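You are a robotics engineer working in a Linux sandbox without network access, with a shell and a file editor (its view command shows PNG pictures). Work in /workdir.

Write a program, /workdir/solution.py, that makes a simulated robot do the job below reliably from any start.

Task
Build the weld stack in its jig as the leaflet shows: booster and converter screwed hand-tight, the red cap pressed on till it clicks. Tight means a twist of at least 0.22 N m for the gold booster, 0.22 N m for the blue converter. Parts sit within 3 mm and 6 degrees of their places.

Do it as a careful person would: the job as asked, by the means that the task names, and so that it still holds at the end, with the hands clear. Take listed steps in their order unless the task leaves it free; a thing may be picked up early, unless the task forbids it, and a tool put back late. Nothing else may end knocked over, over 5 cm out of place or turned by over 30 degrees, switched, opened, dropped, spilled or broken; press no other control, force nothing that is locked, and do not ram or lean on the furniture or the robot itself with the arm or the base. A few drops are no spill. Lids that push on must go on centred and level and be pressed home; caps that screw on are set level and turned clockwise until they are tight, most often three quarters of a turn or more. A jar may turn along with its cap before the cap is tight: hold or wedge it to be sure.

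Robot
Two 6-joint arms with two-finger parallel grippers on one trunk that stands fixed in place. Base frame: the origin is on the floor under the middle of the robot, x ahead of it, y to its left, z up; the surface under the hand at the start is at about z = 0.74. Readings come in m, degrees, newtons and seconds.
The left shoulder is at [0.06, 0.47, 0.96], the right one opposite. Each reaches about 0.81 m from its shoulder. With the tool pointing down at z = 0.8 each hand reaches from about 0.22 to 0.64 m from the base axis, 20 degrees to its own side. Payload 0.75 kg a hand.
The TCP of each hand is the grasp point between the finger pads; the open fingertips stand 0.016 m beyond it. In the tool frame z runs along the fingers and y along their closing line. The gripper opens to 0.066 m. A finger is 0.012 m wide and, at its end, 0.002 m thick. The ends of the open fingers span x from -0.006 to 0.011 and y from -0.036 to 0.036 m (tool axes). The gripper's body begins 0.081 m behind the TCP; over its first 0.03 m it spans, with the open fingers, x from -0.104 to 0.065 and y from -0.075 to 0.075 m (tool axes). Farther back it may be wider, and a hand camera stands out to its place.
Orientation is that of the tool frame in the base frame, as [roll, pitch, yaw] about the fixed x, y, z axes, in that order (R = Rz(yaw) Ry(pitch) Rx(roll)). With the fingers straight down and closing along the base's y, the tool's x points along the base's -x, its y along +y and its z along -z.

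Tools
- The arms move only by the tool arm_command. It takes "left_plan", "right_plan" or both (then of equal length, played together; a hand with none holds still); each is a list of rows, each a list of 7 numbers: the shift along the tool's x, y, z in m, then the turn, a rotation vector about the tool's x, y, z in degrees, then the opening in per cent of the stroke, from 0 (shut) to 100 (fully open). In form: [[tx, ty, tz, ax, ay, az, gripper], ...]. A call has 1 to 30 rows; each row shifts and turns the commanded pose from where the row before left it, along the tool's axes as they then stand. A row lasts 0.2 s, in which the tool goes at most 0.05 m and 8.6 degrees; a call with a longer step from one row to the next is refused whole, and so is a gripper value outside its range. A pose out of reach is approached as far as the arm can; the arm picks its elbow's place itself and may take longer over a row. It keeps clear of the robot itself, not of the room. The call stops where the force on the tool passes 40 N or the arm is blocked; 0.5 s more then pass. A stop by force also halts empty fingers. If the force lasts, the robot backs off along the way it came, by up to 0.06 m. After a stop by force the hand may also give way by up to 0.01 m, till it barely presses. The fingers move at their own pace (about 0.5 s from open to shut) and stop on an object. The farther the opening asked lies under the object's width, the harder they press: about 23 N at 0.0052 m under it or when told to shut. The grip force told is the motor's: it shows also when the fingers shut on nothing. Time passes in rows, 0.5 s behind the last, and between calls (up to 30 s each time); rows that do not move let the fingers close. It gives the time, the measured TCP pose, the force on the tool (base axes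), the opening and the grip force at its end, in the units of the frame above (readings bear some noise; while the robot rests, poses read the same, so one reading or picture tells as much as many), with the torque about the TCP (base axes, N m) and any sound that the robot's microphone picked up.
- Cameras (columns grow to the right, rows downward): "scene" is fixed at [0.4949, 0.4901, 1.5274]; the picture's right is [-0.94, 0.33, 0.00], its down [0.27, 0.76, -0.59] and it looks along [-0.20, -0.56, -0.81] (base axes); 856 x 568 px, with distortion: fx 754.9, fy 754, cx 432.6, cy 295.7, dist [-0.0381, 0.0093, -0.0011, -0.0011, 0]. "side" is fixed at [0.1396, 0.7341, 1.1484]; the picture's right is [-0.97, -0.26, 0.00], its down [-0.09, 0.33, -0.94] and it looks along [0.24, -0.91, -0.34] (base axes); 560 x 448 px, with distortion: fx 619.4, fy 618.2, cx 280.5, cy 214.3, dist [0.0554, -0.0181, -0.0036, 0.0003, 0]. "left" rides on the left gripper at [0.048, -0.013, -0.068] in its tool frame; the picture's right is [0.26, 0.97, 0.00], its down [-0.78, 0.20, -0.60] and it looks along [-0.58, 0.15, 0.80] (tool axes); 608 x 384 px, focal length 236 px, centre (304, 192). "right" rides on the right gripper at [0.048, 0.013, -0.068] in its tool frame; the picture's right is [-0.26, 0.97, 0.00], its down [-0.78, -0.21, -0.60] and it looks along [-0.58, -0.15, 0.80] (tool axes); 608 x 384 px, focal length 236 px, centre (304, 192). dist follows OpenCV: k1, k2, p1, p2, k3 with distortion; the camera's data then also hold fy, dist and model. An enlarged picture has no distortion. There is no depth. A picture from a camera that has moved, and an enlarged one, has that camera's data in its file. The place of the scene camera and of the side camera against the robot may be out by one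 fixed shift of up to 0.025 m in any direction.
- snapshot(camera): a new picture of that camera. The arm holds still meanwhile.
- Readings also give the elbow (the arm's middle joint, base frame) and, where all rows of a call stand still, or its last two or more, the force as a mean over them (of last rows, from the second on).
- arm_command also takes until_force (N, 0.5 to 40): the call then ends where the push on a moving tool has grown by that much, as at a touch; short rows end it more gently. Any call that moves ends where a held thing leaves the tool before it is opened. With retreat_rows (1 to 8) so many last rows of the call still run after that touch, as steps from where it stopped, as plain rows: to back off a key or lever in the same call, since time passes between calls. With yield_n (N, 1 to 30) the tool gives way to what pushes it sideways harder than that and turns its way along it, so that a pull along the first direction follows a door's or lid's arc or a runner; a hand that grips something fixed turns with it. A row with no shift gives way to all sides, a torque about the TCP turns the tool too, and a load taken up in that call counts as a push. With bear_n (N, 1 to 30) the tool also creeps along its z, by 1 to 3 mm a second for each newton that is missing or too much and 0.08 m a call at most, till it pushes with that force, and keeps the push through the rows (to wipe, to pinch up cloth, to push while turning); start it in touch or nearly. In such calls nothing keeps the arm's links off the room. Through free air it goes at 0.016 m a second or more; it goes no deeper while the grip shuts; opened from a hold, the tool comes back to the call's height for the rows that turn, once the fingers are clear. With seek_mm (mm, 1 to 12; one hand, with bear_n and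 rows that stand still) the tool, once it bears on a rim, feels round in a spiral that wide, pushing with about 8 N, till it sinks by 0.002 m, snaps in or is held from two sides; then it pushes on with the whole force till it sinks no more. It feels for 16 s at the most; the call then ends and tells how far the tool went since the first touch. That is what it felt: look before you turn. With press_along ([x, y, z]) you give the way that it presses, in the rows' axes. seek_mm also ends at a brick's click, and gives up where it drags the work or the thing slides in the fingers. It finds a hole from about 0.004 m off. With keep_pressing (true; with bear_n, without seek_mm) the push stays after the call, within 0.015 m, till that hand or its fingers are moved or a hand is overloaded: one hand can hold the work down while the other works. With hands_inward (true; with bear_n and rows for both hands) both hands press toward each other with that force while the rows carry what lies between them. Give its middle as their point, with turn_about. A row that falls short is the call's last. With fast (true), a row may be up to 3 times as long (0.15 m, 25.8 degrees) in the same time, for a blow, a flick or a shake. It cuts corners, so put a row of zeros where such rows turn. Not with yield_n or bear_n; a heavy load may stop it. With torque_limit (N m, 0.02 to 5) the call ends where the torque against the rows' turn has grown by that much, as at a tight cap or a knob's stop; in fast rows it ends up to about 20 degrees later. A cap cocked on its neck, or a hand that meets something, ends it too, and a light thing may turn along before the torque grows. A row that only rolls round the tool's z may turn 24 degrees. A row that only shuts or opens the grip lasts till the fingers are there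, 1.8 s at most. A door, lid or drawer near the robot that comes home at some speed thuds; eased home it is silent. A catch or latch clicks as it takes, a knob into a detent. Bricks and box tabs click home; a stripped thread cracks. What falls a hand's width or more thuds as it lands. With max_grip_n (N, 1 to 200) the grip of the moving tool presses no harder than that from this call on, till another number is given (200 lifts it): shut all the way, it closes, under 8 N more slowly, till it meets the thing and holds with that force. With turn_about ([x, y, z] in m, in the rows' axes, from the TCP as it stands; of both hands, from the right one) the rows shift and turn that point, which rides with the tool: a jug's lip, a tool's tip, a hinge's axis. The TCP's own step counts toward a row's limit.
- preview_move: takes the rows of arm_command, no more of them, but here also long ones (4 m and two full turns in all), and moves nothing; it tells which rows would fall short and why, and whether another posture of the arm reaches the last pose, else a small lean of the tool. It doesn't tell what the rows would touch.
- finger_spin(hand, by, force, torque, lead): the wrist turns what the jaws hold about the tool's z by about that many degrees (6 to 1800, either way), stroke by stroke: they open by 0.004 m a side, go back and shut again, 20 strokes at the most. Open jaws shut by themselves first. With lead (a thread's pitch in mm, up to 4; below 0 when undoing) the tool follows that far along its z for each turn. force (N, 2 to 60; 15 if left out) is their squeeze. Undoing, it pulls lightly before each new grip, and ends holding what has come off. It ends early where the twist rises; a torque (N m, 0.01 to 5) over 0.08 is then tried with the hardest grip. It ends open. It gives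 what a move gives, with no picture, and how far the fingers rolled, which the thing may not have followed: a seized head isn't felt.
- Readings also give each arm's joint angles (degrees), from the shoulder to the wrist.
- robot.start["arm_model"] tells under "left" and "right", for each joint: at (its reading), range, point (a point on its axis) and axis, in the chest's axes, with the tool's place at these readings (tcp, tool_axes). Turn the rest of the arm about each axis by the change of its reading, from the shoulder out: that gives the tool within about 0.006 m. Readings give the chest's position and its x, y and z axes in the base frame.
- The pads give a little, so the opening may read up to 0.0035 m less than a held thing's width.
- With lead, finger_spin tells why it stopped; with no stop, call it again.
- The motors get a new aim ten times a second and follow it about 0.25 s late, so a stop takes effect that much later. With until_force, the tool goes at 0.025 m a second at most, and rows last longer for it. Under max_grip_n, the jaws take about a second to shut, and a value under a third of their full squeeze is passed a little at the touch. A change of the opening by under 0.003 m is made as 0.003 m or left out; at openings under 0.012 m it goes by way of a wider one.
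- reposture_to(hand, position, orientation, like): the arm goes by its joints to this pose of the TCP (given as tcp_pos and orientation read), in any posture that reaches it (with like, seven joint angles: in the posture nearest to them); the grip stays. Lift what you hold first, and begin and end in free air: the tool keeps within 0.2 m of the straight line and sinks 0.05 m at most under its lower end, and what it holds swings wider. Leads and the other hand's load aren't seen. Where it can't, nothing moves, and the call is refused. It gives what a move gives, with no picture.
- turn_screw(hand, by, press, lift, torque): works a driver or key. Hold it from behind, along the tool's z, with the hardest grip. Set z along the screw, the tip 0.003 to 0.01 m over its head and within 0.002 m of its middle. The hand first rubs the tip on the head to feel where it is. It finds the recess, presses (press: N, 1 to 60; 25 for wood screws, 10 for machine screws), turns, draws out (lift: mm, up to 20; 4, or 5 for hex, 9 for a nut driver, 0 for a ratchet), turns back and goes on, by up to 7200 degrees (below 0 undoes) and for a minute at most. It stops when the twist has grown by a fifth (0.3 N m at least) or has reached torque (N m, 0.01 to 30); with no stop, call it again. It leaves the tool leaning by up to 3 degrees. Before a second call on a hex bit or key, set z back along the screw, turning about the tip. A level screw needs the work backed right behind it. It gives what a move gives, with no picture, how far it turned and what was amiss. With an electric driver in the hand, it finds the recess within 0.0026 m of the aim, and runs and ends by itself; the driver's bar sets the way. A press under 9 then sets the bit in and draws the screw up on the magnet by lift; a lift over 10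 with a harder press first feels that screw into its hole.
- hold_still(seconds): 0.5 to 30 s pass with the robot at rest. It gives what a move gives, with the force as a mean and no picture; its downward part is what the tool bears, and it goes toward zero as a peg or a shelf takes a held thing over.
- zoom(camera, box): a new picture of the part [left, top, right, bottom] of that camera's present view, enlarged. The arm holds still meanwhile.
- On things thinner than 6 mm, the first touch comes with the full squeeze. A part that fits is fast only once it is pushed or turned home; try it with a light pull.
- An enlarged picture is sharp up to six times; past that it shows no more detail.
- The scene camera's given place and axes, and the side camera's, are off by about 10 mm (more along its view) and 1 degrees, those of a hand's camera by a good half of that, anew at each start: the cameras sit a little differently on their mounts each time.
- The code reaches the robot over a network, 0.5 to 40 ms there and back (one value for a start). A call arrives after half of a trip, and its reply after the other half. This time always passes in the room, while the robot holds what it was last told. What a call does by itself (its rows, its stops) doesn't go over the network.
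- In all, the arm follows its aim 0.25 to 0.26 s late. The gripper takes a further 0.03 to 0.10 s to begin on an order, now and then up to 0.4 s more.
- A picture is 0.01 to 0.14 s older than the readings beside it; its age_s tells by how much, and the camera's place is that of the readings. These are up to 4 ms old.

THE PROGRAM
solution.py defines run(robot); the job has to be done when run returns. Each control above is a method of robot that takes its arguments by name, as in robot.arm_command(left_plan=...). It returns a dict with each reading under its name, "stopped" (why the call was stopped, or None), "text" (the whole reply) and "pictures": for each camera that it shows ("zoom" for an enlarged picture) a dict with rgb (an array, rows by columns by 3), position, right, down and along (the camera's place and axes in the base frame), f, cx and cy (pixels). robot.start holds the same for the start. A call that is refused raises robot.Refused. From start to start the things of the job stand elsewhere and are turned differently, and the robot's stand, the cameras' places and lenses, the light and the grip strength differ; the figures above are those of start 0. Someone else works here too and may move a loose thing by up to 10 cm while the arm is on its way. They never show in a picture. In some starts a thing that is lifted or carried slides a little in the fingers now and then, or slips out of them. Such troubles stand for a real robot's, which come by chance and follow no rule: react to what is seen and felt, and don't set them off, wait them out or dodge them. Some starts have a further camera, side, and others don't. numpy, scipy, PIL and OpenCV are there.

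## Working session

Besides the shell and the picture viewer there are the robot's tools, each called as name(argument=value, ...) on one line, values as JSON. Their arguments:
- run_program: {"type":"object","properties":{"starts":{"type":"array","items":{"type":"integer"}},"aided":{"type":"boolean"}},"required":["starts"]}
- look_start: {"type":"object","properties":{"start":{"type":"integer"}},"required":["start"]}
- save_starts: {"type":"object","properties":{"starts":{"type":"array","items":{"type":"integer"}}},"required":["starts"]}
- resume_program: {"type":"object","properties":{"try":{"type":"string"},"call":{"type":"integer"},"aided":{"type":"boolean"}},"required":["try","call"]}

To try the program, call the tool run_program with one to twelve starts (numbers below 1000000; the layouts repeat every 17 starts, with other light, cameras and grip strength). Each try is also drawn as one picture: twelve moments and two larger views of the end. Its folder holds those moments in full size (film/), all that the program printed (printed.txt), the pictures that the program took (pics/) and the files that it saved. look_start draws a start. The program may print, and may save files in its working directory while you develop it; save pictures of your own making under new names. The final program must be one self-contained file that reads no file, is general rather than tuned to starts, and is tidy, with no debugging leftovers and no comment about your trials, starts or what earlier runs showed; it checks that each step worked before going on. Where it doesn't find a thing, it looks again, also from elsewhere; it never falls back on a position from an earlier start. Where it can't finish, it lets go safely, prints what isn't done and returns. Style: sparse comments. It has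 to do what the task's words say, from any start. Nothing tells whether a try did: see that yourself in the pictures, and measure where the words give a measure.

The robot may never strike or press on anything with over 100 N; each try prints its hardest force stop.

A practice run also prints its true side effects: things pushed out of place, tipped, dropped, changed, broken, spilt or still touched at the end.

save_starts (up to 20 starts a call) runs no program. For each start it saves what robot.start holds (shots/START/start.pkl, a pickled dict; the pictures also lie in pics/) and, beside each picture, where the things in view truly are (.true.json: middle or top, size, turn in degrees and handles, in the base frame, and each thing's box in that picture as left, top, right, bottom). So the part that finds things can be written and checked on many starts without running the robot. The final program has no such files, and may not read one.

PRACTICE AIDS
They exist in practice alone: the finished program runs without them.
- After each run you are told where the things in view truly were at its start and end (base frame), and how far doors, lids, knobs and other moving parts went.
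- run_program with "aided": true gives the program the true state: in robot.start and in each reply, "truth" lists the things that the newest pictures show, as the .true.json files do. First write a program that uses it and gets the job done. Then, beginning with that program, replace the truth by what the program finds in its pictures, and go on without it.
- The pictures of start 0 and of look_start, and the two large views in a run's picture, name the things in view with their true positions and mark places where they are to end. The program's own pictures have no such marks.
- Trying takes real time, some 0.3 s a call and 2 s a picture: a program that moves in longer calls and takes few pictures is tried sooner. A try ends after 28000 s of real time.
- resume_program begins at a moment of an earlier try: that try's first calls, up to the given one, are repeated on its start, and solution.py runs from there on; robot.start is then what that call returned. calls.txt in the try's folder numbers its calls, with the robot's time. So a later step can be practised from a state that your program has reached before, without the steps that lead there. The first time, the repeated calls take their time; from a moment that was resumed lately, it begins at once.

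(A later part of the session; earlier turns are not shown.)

```bash
cd /workdir && cat src/d_cell.py
```

```text
# ---------------------------------------------------------------- the work place

PLATFORM_FRONT, PLATFORM_TOP = 0.195, 0.838
LEAFLET_LEAN = 30 * DEG
CELL = 3 * MM
GRID = np.stack(np.meshgrid(np.arange(0.15, 0.8, CELL), np.arange(-0.62, 0.62, CELL), indexing="ij"), -1)
FIXED = spread(0.01, 0.01)
ON_TABLE = (25, 25, 0.2), (0.2, 0.2, 25)


def disc_mean(image, outer, inner=0):
    n = int(outer / CELL) + 1
    radius = np.hypot(*np.ogrid[-n:n + 1, -n:n + 1]) * CELL
    kernel = ((radius <= outer) & (radius >= inner)).astype(np.float32)
    return cv2.filter2D(image.astype(np.float32), -1, kernel / kernel.sum())


class Cell:
    """Both arms, the cameras and what is known of the things."""

    def __init__(self, robot):
        self.robot = robot
        self.arms = [Arm(robot, "right"), Arm(robot, "left")]
        (self.jig, self.horn, self.booster, self.converter, self.ring, self.cap, self.washers, self.holder,
         self.leaflet) = make_things()
        self.things = [self.jig, self.holder, self.horn, self.booster, self.converter, self.ring, self.cap,
                       *self.washers]
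        self.built = []
        self.floor = TABLE + 0.09
        self.scene = camera_pose(robot.start["pictures"]["scene"])
        self.sightings, self.overview = [], []

    def other(self, arm):
        return self.arms[arm is self.arms[0]]

    def nearest(self, point):
        return sorted(self.arms, key=lambda arm: norm((point - arm.shoulder)[:2]))

    def known(self, *without):
        return [thing for thing in self.things if thing.pose is not None and thing not in without]

    def held(self, arm):
        return [thing for thing in self.things if thing.hand == arm.name]

    # ------------------------------------------------------------ keeping clear

    def body(self, arm, q, opening=None):
        """Points on the hand and the forearm, and the room that each needs."""
        points = np.vstack([apply(T, hull.points) for hull, T in arm.pieces(opening)])
        room = np.clip((10 * MM - points[:, 2]) * 0.08, 0, 8 * MM)
        _, _, (*_, elbow, wrist, _, _) = arm.chain(q)
        return (np.vstack([apply(arm.tool(q), points), np.linspace(elbow, wrist, 6)]),
                np.append(room, np.full(6, 45 * MM)))

    def clearance(self, arm, q, opening=None, ignore=(), load=(), alone=False):
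        """The gap between this arm, with the load's points (tool frame), and everything else."""
        points, room = self.body(arm, q, opening)
        if len(load):
            points, room = np.vstack([points, apply(arm.tool(q), load)]), np.append(room, np.zeros(len(load)))
        gaps = [points[:, 2] - self.floor,
                np.maximum(points[:, 0] - PLATFORM_FRONT, points[:, 2] - PLATFORM_TOP) - 5 * MM]
        if self.leaflet.pose is not None:
            gaps.append(self.leaflet.distance(points) - 5 * MM)
        gap = (np.min(gaps, 0) - room).min()
        for thing in self.known(*ignore):
            if not thing.hand:
                near = norm(points - thing.middle(), axis=1) - thing.size - room < gap
                if near.any():
                    gap = min(gap, (thing.distance(points[near]) - room[near]).min())
        if not alone:
            others, their_room = self.body(self.other(arm), self.other(arm).q)
            apart = norm(points[::3, None] - others[::3], axis=2) - room[::3, None] - their_room[::3]
            gap = min(gap, apart.min() - 20 * MM)
        return gap

    def load(self, arm):
        return np.vstack([apply(thing.pose, thing.skin()) for thing in self.held(arm)] + [np.zeros((0, 3))])

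    def travel(self, arm, goal):
        """Moves by the joints, over whatever is in the way."""
        load = self.load(arm)

        def gap(q):
            return self.clearance(arm, q, load=load)

        def free(a, b):
            length = abs((b - a) * (0.7, 0.7, 0.5, 0.2, 0.25, 0.1)).sum()
            ends = gap(a) - 3 * MM, gap(b) - 3 * MM
            for t in np.linspace(0, 1, 3 + int(length / 0.03))[1:-1]:
                if gap(a + t * (b - a)) < min(22 * MM, ends[0] + 0.1 * t * length, ends[1] + 0.1 * (1 - t) * length):
                    return False
            return True

        raised = np.array([0, -DEG, 0, 0, 0, 0])
        lifts = itertools.product((0, 7, 16, 30), repeat=2)
        for first, last in sorted(lifts, key=sum):
            route = [arm.q] + [q + raised * lift for q, lift in ((arm.q, first), (goal, last)) if lift] + [goal]
            if all(gap(q) > 15 * MM for q in route[1:-1]) and all(free(a, b) for a, b in zip(route, route[1:])):
                for q in route[1:]:
                    arm.jump(q)
                return
        raise Trouble(f"no free way for the {arm.name} arm")

    # ------------------------------------------------------------ looking

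    def shoot(self, arm, target=None, half=None):
        """A picture of that hand's camera, enlarged to half this size around the target if one is given."""
        reply = self.robot.hold_still(seconds=0.5)
        for each in self.arms:
            each.read(reply)
        if target is None:
            picture = self.robot.snapshot(camera=arm.name)["pictures"][arm.name]
        else:
            f, centre, size = arm.lens
            local = apply(inv(arm.camera()), target)
            span = size / size[1] * np.clip(f * half / max(local[2], 0.03), size[1] / 12, size[1] / 2)
            middle = np.clip(local[:2] / max(local[2], 0.03) * f + centre, span, size - span)
            box = np.concatenate([middle - span, middle + span]).round().astype(int)
            picture = self.robot.zoom(camera=arm.name, box=box.tolist())["pictures"]["zoom"]
        return View(picture, arm.camera(), spread(0.7, 0.15), self.arms, arm)

    def vantage(self, arm, target, distance, swing, tilt, roll=0):
        """Joints for a look at the target, as near as can be to this distance and these angles (degrees)."""
        sight = arm.seat() @ pose(p=unit(np.array([0, -0.5, 1])))
        changes = itertools.product((0, 8, -8, 16, -16, 26), (0, 12, -12, 25, -25), (0, 0.04, 0.08, 0.13))
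        for lean, turn, back in sorted(changes, key=lambda c: abs(c[0]) + 0.6 * abs(c[1]) + 200 * c[2]):
            azimuth = heading(target - arm.shoulder) + (swing + turn) * DEG * arm.side
            R = leaning(azimuth, (tilt + lean) * DEG) @ rot_z(roll * DEG * arm.side)
            eye = arm.seat()[:3, 3]
            q = arm.joints(pose(R, target - R @ (eye + (sight[:3, 3] - eye) * (distance + back))))
            if q is not None and self.clearance(arm, q) > 20 * MM:
                return q
        raise Trouble(f"the {arm.name} hand can't get a view")

    def look(self, arm, target, half, *where):
        self.travel(arm, self.vantage(arm, target, *where))
        return self.shoot(arm, target, half)

    def park(self, arm, aside=0.0, ahead=0.0):
        """High up on its own side, looking over the table."""
        T = pose(leaning(arm.side * 6 * DEG, 21 * DEG), (0.17 + ahead, -arm.side * (0.21 + aside), 1.18))
        if norm(arm.tool()[:3, 3] - T[:3, 3]) > 0.03:
            self.travel(arm, arm.joints(T))

    # ------------------------------------------------------------ calibration

    def calibrate(self):
        for arm in self.arms:
            arm.set_opening(STROKE)
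            self.park(arm)
        for arm in self.arms:
            self.sight_fingers(arm)
        self.find_jig()
        for arm in self.arms:
            seen = 0
            for where in ((0.28, 15, 30), (0.24, -45, 25), (0.22, 0, 15, 60), (0.22, 50, 22), (0.25, 10, 55),
                          (0.22, -10, 15, -60), (0.3, 25, 40, -30), (0.26, -25, 45, 30)):
                view = self.look(arm, self.jig.middle(), 0.085 if seen > 1 else 0.11, *where)
                view.doubt = spread(12, 3)
                offsets = itertools.product((0, -4, 4, -8, 8), (0, -14, 14)) if seen < 3 else [(0, 0)]
                guesses = [(self.jig.at(self.jig.pose @ pose(rot_z(yaw * DEG), UP * z * MM)), FIXED) for yaw, z in offsets]
                seen += self.sight_jig(arm, locate(view, guesses, 100))
            self.park(arm)
            if seen < 5:
                raise Trouble(f"the {arm.name} camera doesn't see the jig well enough")

    def sight_fingers(self, arm):
        view = self.shoot(arm, apply(arm.tool(), UP * 8 * MM), 36 * MM)
        view.doubt = spread(7, 0.7)
        tips = fingertips(arm.opening).at(arm.tool())
        fits = []
        for depth, aside in itertools.product((0, -7, 7), (0, -6, 6)):
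            start = copy.copy(view)
            start.camera = view.camera @ pose(p=np.array([aside, 0, depth]) * MM)
            fits.append(locate(start, [(tips, FIXED)], 80, tries=1))
        fit = max(fits, key=Fit.quality)
        show("fingers", fit)  # dev
        if fit.quality() < 0.5:
            raise Trouble(f"the {arm.name} camera doesn't show its fingers")
        self.add_sighting(arm, fit, None)

    def sight_jig(self, arm, fit):
        show("jig", fit)  # dev
        if fit.quality() < 0.55:
            return False
        self.add_sighting(arm, fit, arm.q)
        return True

    def add_sighting(self, arm, fit, q):
        """Notes where the camera was against the jig (or the fingers, without q) and calibrates anew."""
        view, thing = fit.views[0], fit.things[0]
        noise = fit.covariance(view) * 3 + (spread(0.05, 0.05) if q is None else spread(0.25, 0.08))
        self.sightings.append((arm, q, inv(fit.seen(view, thing)), np.linalg.cholesky(np.linalg.inv(noise)).T))
        jig = self.jig.pose if self.jig.pose is not None else np.eye(4)
        sd = np.concatenate([np.array([1, 0.5, 0.5, 3, 2, 3]) * DEG, np.full(3, 6 * MM), np.full(3, 0.6 * DEG),
                             np.full(3, 5 * MM)])

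        def errors(x):
            self.arms[0].calibration, self.arms[1].calibration = x[:15] * sd, x[15:30] * sd
            frame = pose(rot_z(x[32] * DEG) @ jig[:3, :3], jig[:3, 3] + (x[30] * MM, x[31] * MM, 0))
            if self.jig.pose is not None:
                self.jig.pose = frame
            misses = [weight @ logm(inv(seen) @ (arm.seat() if q is None else inv(frame) @ arm.camera(q)))
                      for arm, q, seen, weight in self.sightings]
            return np.concatenate([x[:30], x[30:] / 100] + [m / (1 + m @ m / 30) ** 0.25 for m in misses])

        start = np.concatenate([arm.calibration / sd for arm in self.arms] + [np.zeros(3)])
        errors(least_squares(errors, start, method="lm", max_nfev=250).x)

    def find_jig(self):
        for (aside, ahead), arm in itertools.product(((0, 0), (-0.05, 0.12), (0.15, 0.08)), self.arms):
            self.park(arm, aside, ahead)
            for point in self.peaks(self.heat(self.jig, [self.shoot(arm)]))[:2]:
                view = self.look(arm, point + UP * 0.01, 0.14, 0.36, 0, 28)
                view.doubt = spread(10, 3)
                fit = locate(view, self.guesses(self.jig, point), 100, tries=4)
                show("find jig", fit)  # dev
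                if fit.quality() > 0.55:
                    self.jig.pose = fit.pose(fit.things[0])
                    self.jig.pose = pose(rot_z(heading(self.jig.pose[:3, 0])), (*self.jig.pose[:2, 3], TABLE))
                    view.camera = self.jig.pose @ inv(fit.seen(view, fit.things[0]))
                    self.sight_jig(arm, Fit([view], {self.jig: FIXED}).solve())
                    return
        raise Trouble("the jig isn't to be seen")

    # ------------------------------------------------------------ finding things

    def survey(self, aside=0.0, ahead=0.0):
        """New pictures of the whole table."""
        for arm in self.arms:
            self.park(arm, aside, ahead)
        self.overview = [self.shoot(arm) for arm in self.arms]
        picture = self.robot.snapshot(camera="scene")["pictures"]["scene"]
        view = View(picture, self.scene, spread(18, 1), self.arms)
        fit = locate(view, [(self.jig, FIXED)], 60, self.known(self.jig))
        show("scene", fit)  # dev
        if fit.quality() > 0.5:
            view.camera = fit.camera(view)
            self.overview.append(view)

    def uncovered(self, view, things):
        """The pixels that neither these things nor the hands cover."""
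        clouds = [apply(T, hull.points) for hull, T in view.hands]
        clouds += [apply(inv(view.camera) @ view.place(thing), thing.skin()) for thing in things]
        free = np.zeros(view.size[::-1], np.uint8)
        free[2:-2, 2:-2] = 1
        for cloud in clouds:
            uv = view.pixel(cloud[cloud[:, 2] > 4 * MM])
            if len(uv) > 2:
                outline = cv2.convexHull(np.clip(uv, -5000, 5000).astype(np.int32))
                cv2.fillConvexPoly(free, outline, 0)
                cv2.polylines(free, [outline], True, 0, 3)
        return free > 0

    def heat(self, thing, views):
        """For each place on the table, how much the colours there look like that thing."""
        cover = [t for t in (self.jig, self.leaflet, *self.built) if t.pose is not None]
        if thing.colour == "copper":
            cover.append(self.holder)
        radius = 0.8 * thing.radius + 2 * MM
        rim = 1.25 * thing.size + 6 * MM
        z = TABLE + (thing.height - 3 * MM if thing.colour == "grey" else min(thing.height / 2, 22 * MM))
        total, weight = 0, 0
        for view in views:
            uv = view.project(np.dstack([GRID, np.full(GRID.shape[:2], z)]))
            free = view.lookup(self.uncovered(view, cover), uv)
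            colour, mat = (view.lookup(view.mask(name), uv) & free for name in (thing.colour, "mat"))
            around = disc_mean(free, rim + 12 * MM, rim) + 0.05
            score = disc_mean(colour, radius) - 0.7 * disc_mean(colour, rim + 12 * MM, rim) / around
            total += np.maximum(score, 0) * np.clip(2.5 * disc_mean(mat, rim + 12 * MM, rim) / around, 0, 1)
            weight += disc_mean(free, radius)
        return total / np.maximum(weight, 1)

    @staticmethod
    def peaks(heat):
        heat, points = heat.astype(np.float32), []
        while len(points) < 3 and heat.max() > 0.1:
            i, j = np.unravel_index(heat.argmax(), heat.shape)
            points.append(np.append(GRID[i, j], TABLE))
            cv2.circle(heat, (int(j), int(i)), int(0.04 / CELL), 0, -1)
        return points

    @staticmethod
    def guesses(thing, point):
        """The ways that the thing may rest with its middle over the point."""
        guesses = []
        for rest in thing.rests:
            round_one = abs(rest[2, 2]) > 0.99 and not thing.turn
            for yaw in range(0, 1 if round_one else thing.turn if rest[2, 2] > 0.99 else 360, 12):
                T = pose(rot_z(yaw * DEG)) @ rest
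                T = moved(T, (*(point - thing.middle(T))[:2], TABLE))
                guesses.append((thing.at(T), spread(*ON_TABLE, T[:3, :3])))
        return guesses

    def coloured(self, view, thing):
        """The share of the thing's middle part in the picture that has its colour."""
        middle = thing.middle(view.place(thing))
        points = middle + 0.8 * (apply(view.place(thing), thing.skin()) - middle)
        uv = view.project(points)
        free = view.lookup(self.uncovered(view, []), uv)
        return view.lookup(view.mask(thing.colour), uv)[free].sum() / (free.sum() + 1)

    def inspect(self, thing, point):
        """Looks closely for the thing near that point; notes its pose if it is there."""
        target = point + UP * min(thing.height / 2, 0.03)
        for arm, swing in zip(self.nearest(point), (0, 10)):
            try:
                view = self.look(arm, target, thing.size + 0.035, 0.24, swing, 22)
            except Trouble:
                continue
            fit = locate(view, self.guesses(thing, point), 25 * MM * view.scale(target), self.known(thing), tries=5)
            found = thing.at(fit.pose(fit.things[0]))
            show(f"inspect {thing.name} colour {self.coloured(view, found):.2f}", fit)  # dev
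            if fit.quality() > 0.45 and self.coloured(view, found) > 0.25:
                thing.pose = found.pose
                return True
            self.park(arm)
        return False

    def find(self, thing):
        thing.pose = thing.hand = None
        for where in (None, (0, 0), (-0.05, 0.12), (0.15, 0.08), (0.05, -0.07)):
            if where:
                self.survey(*where)
            if any(self.inspect(thing, point) for point in self.peaks(self.heat(thing, self.overview))):
                return
        raise Trouble(f"the {thing.name} isn't to be seen")

    def find_leaflet(self):
        """Fits the leaflet's foot: paper just behind it, and mat before and beside it."""
        across = np.linspace(-0.2, 0.2, 11)
        slope = np.tan(LEAFLET_LEAN)
        paper = np.array([(z * slope, y, z) for z in (0.008, 0.02) for y in across]
                         + [(z * slope, y, z) for z in (0.05, 0.1, 0.15) for y in (-0.203, 0.203)])
        bare = np.array([(x, y, 0) for x in (-0.006, -0.02) for y in across]
                        + [(z * slope, y, z) for z in (0.02, 0.05, 0.1, 0.15) for y in (-0.22, 0.22)])
        free = [self.uncovered(view, []) for view in self.overview]
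        best = np.array([0.65, 0, 0])
        for span in ((0.16, 0.3, 0.15), (0.02, 0.04, 0.06), (0.006, 0.012, 0.02)):
            tries = best + np.array(list(itertools.product(*(np.linspace(-s, s, n) for s, n in zip(span, (25, 21, 7))))))
            turns = Rotation.from_euler("z", tries[:, 2]).as_matrix()
            score = 0
            for points, sign in ((paper, 1), (bare, -1)):
                world = np.einsum("nij,kj->nki", turns, points) + (tries * (1, 1, 0) + UP * TABLE)[:, None]
                for view, usable in zip(self.overview, free):
                    vote = (view.mask("paper") * 1.0 - view.mask("mat")) * usable
                    score += sign * view.lookup(vote, view.project(world)).sum(1)
            best = tries[score.argmax()]
        note("leaflet", best, score.max())  # dev
        self.leaflet.pose = pose(rot_z(best[2]) @ rot_y(LEAFLET_LEAN), (*best[:2], TABLE)) @ pose(p=(0.1, 0, 0))

    def find_all(self):
        self.survey()
        self.find_leaflet()
        for thing in (self.holder, self.ring, self.horn, self.cap, self.booster, self.converter):
            self.find(thing)
        for washer, x in zip(self.washers, (29, -29)):
            washer.pose = self.holder.pose @ pose(p=(x * MM, 0, 15 * MM))
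        self.floor = TABLE
```

```bash
cd /workdir && cat src/e_handling.py src/f_stack.py
```

```text
# ---------------------------------------------------------------- picking up and setting down

PAD_X = 3.5 * MM
GRIPS = {  # height of the grip on the thing, its width there, the pad's point that meets it (mm), weight (N)
    "horn": (52, 42, 13, 3.6), "booster": (48, 34, 11, 2.5), "converter": (45, 42, 11, 3.2), "ring": (9, 54, 13, 0.6),
    "cap": (10, 18, 13, 0), "first washer": (1, 30, 12, 0), "second washer": (1, 30, 12, 0)}
WORKING_PITCHES = (18, 25, 32, 39)
TURNING_PITCHES = (0, 20, 48, 58, 68, 80, 92, 104, 116, 130, -50, -65, -80, -92, -104, -116)


class Grasp:
    """The fingers come along the thing's axis from above, pitched towards the spin's direction."""

    def __init__(self, thing, pitch, spin=0):
        height, width, depth = np.array(GRIPS[thing.name][:3]) * MM
        if thing.height > 0.05:
            depth -= 4 * MM * np.sin(pitch * DEG) ** 2
        self.pitch, self.spin = pitch, spin
        self.width = 56 * MM if spin else width
        self.opening = min(self.width + 18 * MM, STROKE)
        self.point = np.array([PAD_X, 0, depth])
        R = leaning(spin * DEG, pitch * DEG)
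        self.tool = pose(R, UP * height - R @ self.point)


def grasps(thing, pitches):
    return [Grasp(thing, pitch, spin) for pitch in pitches for spin in ((0, 90) if thing.turn else (0,))]


def cheapest(options):
    return min(options, key=lambda option: option[0], default=(np.inf,))


class Handling(Cell):

    def effort(self, arm, T, opening, ignore):
        """A cost for working with the tool at T; infinite where it can't be done."""
        q = arm.joints(T)
        if q is None or abs(q[4]) < 14 * DEG:
            return np.inf
        gap = self.clearance(arm, q, opening, ignore, alone=True)
        if gap < 0:
            return np.inf
        limits = np.minimum(q - LOWEST, HIGHEST - q) / DEG
        return (3 * max(1 - gap / (12 * MM), 0) ** 2 + 3 * (np.maximum(1 - limits / 28, 0) ** 2).sum()
                + 3 * max(1 - abs(q[4]) / (38 * DEG), 0) ** 2 + 0.3 * q[3] ** 2 + 0.05 * q[5] ** 2)

    def access(self, arm, thing, T, grasp, lift=0.04):
        """The cost of having the thing in this grasp at T, and the best of the poses alike to T."""
        ignore = [thing] + [self.holder, *self.built] * (thing in self.washers) + self.built[-1:] * (lift > 0.04)
        tools = [(S @ grasp.tool, S) for S in thing.alike(T)]
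        costs = [(self.effort(arm, tool, grasp.opening, ignore) + 6 * tool[2, 1] ** 2, tool, S)
                 for tool, S in tools if tool[2, 2] < -0.3 and abs(tool[2, 1]) < 0.55]
        for cost, tool, S in sorted(costs, key=lambda option: option[0]):
            for shift in (-tool[:3, 2] * 0.025, -tool[:3, 2] * 0.055, UP * lift):
                if cost < np.inf:
                    cost += 0.2 * self.effort(arm, moved(tool, shift), grasp.opening, ignore)
            if cost < np.inf:
                return cost, S
        return np.inf, None

    def plan(self, thing, pitches, goals, lift=0.04):
        """The cheapest way to take the thing to one of the arm's goals (cost, pose)."""
        options = []
        for arm, grasp in itertools.product(self.arms, grasps(thing, pitches)):
            taking, start = self.access(arm, thing, thing.pose, grasp)
            for cost, goal in goals(arm) if taking < np.inf else ():
                setting, goal = self.access(arm, thing, goal, grasp, lift)
                options.append((taking + setting + cost + 0.3 * bool(grasp.spin), arm, grasp, start, goal))
        return cheapest(options)

    def free_spots(self, arm, thing):
        """Two places on the mat with much room round them, well within that arm's reach."""
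        points = np.array([(x, y, TABLE + 0.01) for x in np.arange(0.28, 0.57, 0.02) for y in np.arange(-0.36, 0.37, 0.02)])
        room = np.min([other.distance(points) for other in [*self.known(thing), self.leaflet]], 0)
        score = (np.minimum(room, 0.13) - 0.5 * abs(norm((points - arm.shoulder)[:, :2], axis=1) - 0.46)
                 - 0.1 * norm(points - thing.middle(), axis=1) - (room < thing.size + 0.02))
        first = points[score.argmax()]
        second = points[(score - 2 * (norm(points - first, axis=1) < 0.09)).argmax()]
        return [(0, first), (0.3, second)]

    def restage(self, thing):
        """Stands the thing up at a free spot or, where that can't be done at once, lays it down ready for that."""
        def goals(arm):
            for cost, spot in self.free_spots(arm, thing):
                outwards = heading(spot - arm.shoulder)
                for rest in thing.rests:
                    standing = rest[2, 2] > 0.99
                    yaws = (0, 45, -45, 90) if thing.turn and standing else (0,) if standing else (145, -145)
                    for yaw in yaws if rest[2, 2] > -0.5 else ():
                        T = pose(rot_z(outwards + yaw * DEG)) @ rest
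                        yield cost + 3.5 * (not standing), moved(T, (*(spot - thing.middle(T))[:2], TABLE))

        cost, *move = self.plan(thing, TURNING_PITCHES, goals)
        if cost == np.inf:
            raise Trouble(f"the {thing.name} lies where no hand can take it")
        arm, grasp, start, goal = move
        note("restage", thing.name, round(cost, 2), arm.name, grasp.pitch, grasp.spin, goal[:3, 3], goal[:3, 2])  # dev
        self.pick(arm, thing, grasp, start)
        self.hover(arm, thing, goal)
        self.descend(arm, thing, goal)
        arm.sink(8 * MM, arm.weight + 2)
        self.release(arm, thing, grasp)

    def approach(self, arm, thing, grasp):
        """Puts the open fingers round the thing, after a last look at it."""
        def back(distance):
            return thing.pose @ grasp.tool @ pose(p=-UP * distance)

        self.park(self.other(arm))
        arm.set_opening(STROKE)
        self.travel(arm, arm.joints(back(0.055)))
        view = self.shoot(arm, thing.middle(), thing.size + 0.02)
        view.doubt = spread(1.2, 0.1)
        yaw = 0.1 if thing.upright() and not thing.turn else 8
        doubt = spread((6, 6, 0.3), (0.3, 0.3, yaw), thing.pose[:3, :3])
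        fit = locate(view, [(thing, doubt)], 12 * MM * view.scale(thing.middle()), self.known(thing))
        show(f"before {thing.name}", fit)  # dev
        if fit.quality() < 0.45:
            raise Trouble(f"the {thing.name} isn't where it was")
        note("  moved by", (thing.middle(view.camera @ fit.seen(view, thing)) - thing.middle()) / MM)  # dev
        thing.pose = view.camera @ fit.seen(view, thing)
        arm.grip = grasp.opening / STROKE * 100
        arm.reach(back(0.035))
        way = back(0)[:3, 2]
        short = arm.glide(apply(back(0), grasp.point), grasp.point, way, 0.8 * MM) @ way
        note("short %.1f" % (short / MM), "miss", (logm(inv(back(0)) @ arm.tool()) / np.repeat([MM, DEG], 3)).round(1))  # dev
        if short > 3 * MM:
            raise Trouble(f"the fingers met something on their way to the {thing.name}")

    def pick(self, arm, thing, grasp, start):
        thing.pose = start
        self.approach(arm, thing, grasp)
        arm.relax()
        arm.set_opening(0)
        thing.pose, thing.hand = inv(arm.tool()) @ thing.pose, arm.name
        self.check_hold(arm, thing, grasp.width)
        arm.weight = GRIPS[thing.name][3]
        arm.shift(UP * 0.04, 4 * MM)
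        self.check_hold(arm, thing, grasp.width)

    def check_hold(self, arm, thing, width):
        if not -4.5 * MM < arm.opening - width < 2 * MM:
            raise Trouble(f"the {thing.name} isn't between the fingers")

    def hover(self, arm, thing, goal, base=None):
        """Carries the thing over the goal and measures it there, with what it is to go on."""
        width = arm.opening
        q = arm.joints(moved(goal, UP * 0.04) @ inv(thing.pose))
        if q is None:
            raise Trouble(f"the {thing.name}'s place is out of reach")
        self.travel(arm, q)
        arm.reach(moved(goal, -arm.easy_way() * 0.028) @ inv(thing.pose))
        self.check_hold(arm, thing, width)
        self.sight_hold(arm, thing, base)

    def sight_hold(self, arm, thing, base=None):
        view = self.shoot(arm, apply(arm.tool() @ thing.pose, UP * (thing.height / 2 - 12 * MM)), thing.size + 0.022)
        view.doubt = spread(0.2, 0.1)
        doubt = spread((4, 1, 4), (2, 8, 2), thing.pose[:3, :3])
        fit = locate(view, [(thing, doubt)], 6 * MM * view.scale(apply(arm.tool(), thing.middle())))
        before = thing.pose  # dev
        if fit.quality() < 0.4:
            show(f"held {thing.name}", fit)  # dev
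            raise Trouble(f"the {thing.name} has shifted in the fingers")
        thing.pose = fit.pose(thing)
        if base:
            view.doubt = spread(0.8, 0.15)
            doubts = {self.jig: FIXED, thing: spread((1.5, 1, 1.5), (1, 2, 1), thing.pose[:3, :3])}
            doubts.setdefault(base, spread((0.4, 0.4, 0.2), 0.2))
            fit = Fit([view], doubts, self.known(*doubts)).solve(10)
            note("  cam", (logm(fit.moves[view]) / np.repeat([MM, DEG], 3)).round(2), "base", (logm(fit.moves[base]) / np.repeat([MM, DEG], 3)).round(2))  # dev
            thing.pose, base.pose = fit.pose(thing), fit.pose(base)
        show(f"held {thing.name}", fit)  # dev
        note("in hand moved", (logm(thing.pose @ inv(before)) / np.repeat([MM, DEG], 3)).round(1))  # dev

    def descend(self, arm, thing, goal):
        """Brings the thing's foot to just over the goal. Returns how far aside it is."""
        way = arm.easy_way()
        arm.reach(moved(goal, -way * 0.02) @ inv(thing.pose))
        return norm(arm.glide(goal[:3, 3] + UP * 0.8 * MM, thing.pose[:3, 3], way)[:2])

    def insert(self, arm, thing, base, goal, gate):
        """Sets the thing on its base, gate being the height at which it begins to enter."""
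        def height():
            note("at", ((arm.tool() @ thing.pose - goal)[:3, 3] / MM).round(1), arm.force)  # dev
            return (arm.tool() @ thing.pose - goal)[2, 3]

        mouth = moved(goal, UP * gate)
        for attempt in range(12):
            self.hover(arm, thing, mouth, base)
            aside = self.descend(arm, thing, mouth)
            if height() > gate - 2 * MM and aside > (0.7 + 0.15 * attempt) * MM:
                arm.shift(UP * 0.02)
                continue
            arm.sink(height(), 3)
            if height() > gate - 3 * MM and arm.weight > 2:
                arm.play([arm.aim], bear_n=9, seek_mm=3, press_along=(-arm.tool()[2, :3]).tolist())
                arm.aim = None
            if height() < gate - 3 * MM:
                return
            arm.shift(UP * 0.02)
        raise Trouble(f"the {thing.name} doesn't go on")

    def release(self, arm, thing, grasp):
        arm.weight = 0
        arm.relax()
        thing.pose, thing.hand = arm.tool() @ thing.pose, None
        arm.set_opening(grasp.opening)
        arm.shift(-arm.tool()[:3, 2] * 0.055, 5 * MM)


# ---------------------------------------------------------------- the stack

THREAD_PITCH = 1.25 * MM
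TIGHT = 0.22


class Step:
    """A thing, what it goes on, its seat's height there and how far over the seat it begins to enter."""

    def __init__(self, thing, base, height, gate):
        self.thing, self.base, self.height, self.gate = thing, base, height * MM, gate * MM

    def seat(self):
        return pose(self.base.pose[:3, :3] if self.thing.turn else np.eye(3), apply(self.base.pose, UP * self.height))


class Stack(Handling):

    def steps(self):
        return [Step(self.horn, self.jig, 9.7, 20), Step(self.washers[0], self.horn, 64, 12.8),
                Step(self.booster, self.horn, 65.8, 11), Step(self.ring, self.booster, 32.7, 31.2),
                Step(self.washers[1], self.booster, 63.9, 12.9), Step(self.converter, self.booster, 65.7, 11.1),
                Step(self.cap, self.converter, 64, 10.2)]

    def bring(self, step):
        """Takes the thing, standing it up first if need be, and sets it on its base. Returns arm and grasp."""
        thing = step.thing
        for _ in range(4):
            cost, *move = self.plan(thing, WORKING_PITCHES, lambda arm: [(0, step.seat())], step.gate + 0.041)
            if cost < np.inf:
                break
            self.restage(thing)
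        else:
            raise Trouble(f"the {thing.name} can't be got into a grasp that reaches the stack")
        arm, grasp, start, goal = move
        note("bring", thing.name, round(cost, 2), arm.name, grasp.pitch, grasp.spin)  # dev
        self.pick(arm, thing, grasp, start)
        self.insert(arm, thing, step.base, goal, step.gate)
        return arm, grasp

    def gauge(self, step, views):
        """Fits the thing on its base. Returns how high over its seat it is."""
        thing, base = step.thing, step.base
        doubts = {self.jig: FIXED, thing: spread((1, 1, 3), (1.5, 1.5, 1.5 if thing.turn else 0.1))}
        doubts.setdefault(base, spread((0.4, 0.4, 0.2), (0.2, 0.2, 0.7 if base.turn else 0.1)))
        fit = Fit(views, doubts, self.known(*doubts)).solve(14)
        show(f"gauge {thing.name}", fit)  # dev
        if fit.quality(thing) < 0.45:
            raise Trouble(f"the {thing.name} isn't on the {base.name}")
        thing.pose, base.pose = fit.pose(thing), fit.pose(base)
        off = (thing.pose - step.seat())[:3, 3]
        note("measured", (off / MM).round(2), "lean %.1f" % (angle(UP, thing.pose[:3, 2]) / DEG), thing.middle())  # dev
        return off[2]

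    def measure(self, arm, step):
        thing = step.thing
        thing.pose = pose(rot_z(heading(thing.pose[:3, 0])), step.seat()[:3, 3])
        return self.gauge(step, [self.look(arm, thing.middle(), thing.size + 0.03, 0.17, swing, 42) for swing in (-35, 35)])

    def sweep(self, arm, step, grasp):
        """The bearings, clockwise, over which the hand can swing round the stack."""
        def fits(bearing):
            T = pose(rot_z(bearing), step.seat()[:3, 3]) @ grasp.tool
            return self.effort(arm, T, grasp.opening, [step.thing, *self.built]) < limit

        outwards = heading(step.seat()[:3, 3] - arm.shoulder)
        for limit in (1.5, 3, 6, np.inf):
            sides = [list(itertools.takewhile(fits, outwards + np.arange(0, 50, 5) * DEG * way)) for way in (1, -1)]
            if sum(map(len, sides)) > 11:
                break
        return np.array(sides[0][::-1] + sides[1][1:])

    def twist(self, arm, step, angles, **options):
        """Swings the hand round the stack by these angles, clockwise, down the thread. Returns the torque."""
        axis, start = pose(p=step.seat()[:3, 3]), arm.tool()
        arm.follow([axis @ pose(rot_z(-a), -UP * THREAD_PITCH * a / (2 * np.pi)) @ inv(axis) @ start for a in angles],
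                   **options)
        return arm.torque[2] + np.cross(arm.tool()[:3, 3] - axis[:3, 3], arm.force)[2]

    def screw(self, arm, step, grasp):
        """Turns the thing down stroke by stroke till it is tight."""
        thing, seat = step.thing, step.seat()[:3, 3]
        bearings = self.sweep(arm, step, grasp)
        arm.weight, free, stopped = 0, [], False
        for stroke in range(60):
            room = (heading(arm.tool()[:3, 2]) - bearings[-1] + np.pi) % (2 * np.pi) - np.pi
            if stopped:
                start, torques = arm.tool(), []
                axis = pose(p=seat)
                for a in np.arange(1, 40) * DEG:
                    arm.follow([axis @ pose(rot_z(-a)) @ inv(axis) @ start])
                    torques.append(arm.torque[2])
                note("torques", np.round(torques, 2), "free", np.round(free, 2))  # dev
                return
            if room > 4 * DEG:
                free.append(self.twist(arm, step, np.linspace(0, room, 2 + int(room / (5 * DEG)))[1:], torque_limit=0.2))
                stopped = arm.aim is None
            thing.pose, thing.hand = arm.tool() @ thing.pose, None
            rise = thing.pose[2, 3] - seat[2]
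            arm.set_opening(grasp.opening)
            now = bearings[-1] + (heading(arm.tool()[:3, 2]) - bearings[-1] + np.pi) % (2 * np.pi) - np.pi
            arm.follow([pose(rot_z(b), seat + UP * rise) @ grasp.tool for b in np.linspace(now, bearings[0], 16)[1:]])
            arm.reach(pose(rot_z(bearings[0]), seat + UP * rise) @ grasp.tool)
            thing.pose = pose(p=seat + UP * rise)
            if stroke % 4 == 0 or stopped:
                self.gauge(step, [self.shoot(arm, seat + UP * 0.02, 0.05)])
            arm.set_opening(0)
            thing.pose, thing.hand = inv(arm.tool()) @ thing.pose, arm.name

    def fit_on(self, step):
        thing = step.thing
        arm, grasp = self.bring(step)
        if thing in (self.booster, self.converter):
            self.screw(arm, step, grasp)
        self.release(arm, thing, grasp)
        self.measure(arm, step)
        self.built.append(thing)
```

```bash
cd /workdir && cat src/z_dev.py build.py dev/t1.py dev/t3.py dev/t4.py dev/layouts.py dev/lib.py; ls runs | tail -10; ls dbg | head; ls start0/pics
```

```text
# ---------------------------------------------------------------- development only
import os, pickle, time, sys
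np.set_printoptions(precision=4, suppress=True, linewidth=200)
CALLS = [0]
CLOCK = [0.0]
TRUTH = [None]
VERBOSE = [False]


def note(*words):
    if str(words[0]).startswith("  ") and not VERBOSE[0]:
        print(f"[{CALLS[0]} {CLOCK[0]:.0f}s]", *words, file=open("detail.txt", "a"))
        return
    print(f"[{CALLS[0]} {CLOCK[0]:.0f}s]", *words, flush=True)


def show(label, fit):
    os.makedirs("dbg", exist_ok=True)
    for n, view in enumerate(fit.views):
        im = np.ascontiguousarray(view.rgb[:, :, ::-1])
        for (v, thing), trace in fit.traces.items():
            if v is view:
                uv = view.pixel(apply(fit.seen(view, thing), trace.points))
                for p, w in zip(uv, fit.found[v, thing]):
                    cv2.circle(im, tuple(np.round(p * 8).astype(int).tolist()), 7, (255, 0, 255) if w < .5 else (0, 255, 0), -1, cv2.LINE_AA, 3)
        text = " ".join(f"{t.name[:6]} {fit.quality(t, view):.2f}" for t in fit.things)
        cv2.putText(im, label + " | " + text, (4, im.shape[0] - 8), 0, .5, (0, 255, 255), 1, cv2.LINE_AA)
        cv2.imwrite(f"dbg/{CALLS[0]:04d}_{n}_{label.split()[0]}.png", im)
    note(label, "|", " ; ".join(" ".join(f"{t.name} {fit.quality(t, view):.2f}" for t in fit.things) for view in fit.views))


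class Counting:
    def __init__(self, robot):
        self.inner, self.start, self.Refused = robot, robot.start, robot.Refused
        TRUTH[0] = robot.start.get("truth")

    def __getattr__(self, name):
        def call(**options):
            try:
                reply = getattr(self.inner, name)(**options)
            except self.Refused as e:
                note("  refused", name, e)
                raise
            CALLS[0] += 1
            CLOCK[0] = reply.get("time", CLOCK[0])
            TRUTH[0] = reply.get("truth", TRUTH[0])
            return reply
        return call


def checkpoint(job, label):
    robot = job.robot
    views = job.overview
    for item in [job, *job.arms]:
        item.robot = None
    state = dict(job.__dict__)
    sys.modules["weld"] = type(sys)("weld")
    for cls in (Arm, Thing, Lathe, Block, Wire, Hull, View):
        cls.__module__ = "weld"
        setattr(sys.modules["weld"], cls.__name__, cls)
    pickle.dump(state, open(f"ck_{CALLS[0]}.pkl", "wb"))
    for item in [job, *job.arms]:
        item.robot = robot
    note("CHECKPOINT", label, CALLS[0])


def restore(cls, robot, path):
    sys.modules["weld"] = type(sys)("weld")
    for c in (Arm, Thing, Lathe, Block, Wire, Hull, View):
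        setattr(sys.modules["weld"], c.__name__, c)
    job = cls.__new__(cls)
    job.__dict__.update(pickle.load(open(path, "rb")))
    for item in [job, *job.arms]:
        item.robot = robot
    CALLS[0] = int(path.split("_")[-1][:-4])
    return job
import sys,glob,re
main=sys.argv[1] if len(sys.argv)>1 else None
src=''.join(open(f).read() for f in sorted(glob.glob('/workdir/src/[a-m]_*.py')))
if main=='final':
    src+=open('/workdir/src/n_run.py').read()
    src=''.join(l for l in src.splitlines(True) if not l.rstrip().endswith('# dev'))
else:
    src+=open('/workdir/src/z_dev.py').read()+'\n\n'+open(f'/workdir/dev/{main}.py').read()
open('/workdir/solution.py','w').write(src); compile(src,'solution.py','exec'); print(len(src.splitlines()),'lines')
def run(robot):
    t0=time.process_time()
    job=Cell(Counting(robot))
    job.calibrate()
    for arm in job.arms: note(arm.name,(arm.calibration[:6]/DEG).round(2),(arm.calibration[6:9]/MM).round(1),(arm.calibration[9:12]/DEG).round(2),(arm.calibration[12:]/MM).round(1))
    for arm,q,seen,w in job.sightings:
        e=logm(inv(seen)@(arm.seat() if q is None else inv(job.jig.pose)@arm.camera(q))); note(arm.name,(e[:3]/MM).round(1),(e[3:]/DEG).round(2),'chi %.1f'%norm(w@e))
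    note('cpu',time.process_time()-t0)
    job.find_all()
    for t in job.things: note(t.name,t.middle(),round(heading(t.pose[:3,0 if t.pose[2,2]>.9 else 2])/DEG))
    note('cpu',time.process_time()-t0)
    checkpoint(job,'found')
def run(robot):
    job=restore(Stack,Counting(robot),'/workdir/runs/037_start0/ck_1295.pkl')
    name,*g=job.grasp
    arm=job.arms[0]; thing=job.cap; grasp=Grasp(thing,*g); step=job.steps()[6]
    for k in range(22):
        r=arm.nudge(-UP*2*MM,4) if arm.aim is not None else None
        if r is None: break
        note(((arm.tool()@thing.pose-step.seat())[:3,3]/MM).round(1),arm.force,arm.opening,[(k,v) for k,v in r.items() if 'sound' in k or 'hear' in k])
        if k==0: print(r['text'])
        if 'click' in r['text']: print(r['text']); break
    arm.play([moved(arm.aim,UP*0.002*k)]) if 0 else None
    job.release(arm,thing,grasp); job.measure(arm,step)
def run(robot):
    job=restore(Stack,Counting(robot),'/workdir/runs/033_start0/ck_302.pkl')
    for step in job.steps()[2:6]:
        job.fit_on(step); checkpoint(job,step.thing.name)
    step=job.steps()[6]
    arm,g=job.bring(step); job.grasp=(arm.name,g.pitch,g.spin); checkpoint(job,'cap on')
import json,glob
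def layout(s):
    th={}
    for f in glob.glob(f'/workdir/shots/{s}/pics/*.true.json'):
        for t in json.load(open(f))['things']:
            th.setdefault(t['name'],[])
            if t['centre'] not in [x['centre'] for x in th[t['name']]]: th[t['name']].append(t)
    return th
if __name__=='__main__':
  for s in range(17):
    th=layout(s)
    print(s,' '.join('%s(%.2f,%.2f,%d)'%(k.split()[-1][:5],*t['centre'][:2],t['yaw']) for k,v in sorted(th.items()) for t in v))
import sys,glob
src=''.join(open(f).read() for f in sorted(glob.glob('/workdir/src/[a-m]_*.py')))+open('/workdir/src/z_dev.py').read()
exec(compile(src,'lib','exec'),globals())
029_start0
030_start0
031_start0
032_start0
033_start0
034_start0
035_start0
036_start0
037_start0
038_start0
000_left.json
000_left.png
000_right.json
000_right.png
000_scene.json
000_scene.png
000_side.json
000_side.pngls: cannot access 'dbg': No such file or directory
```

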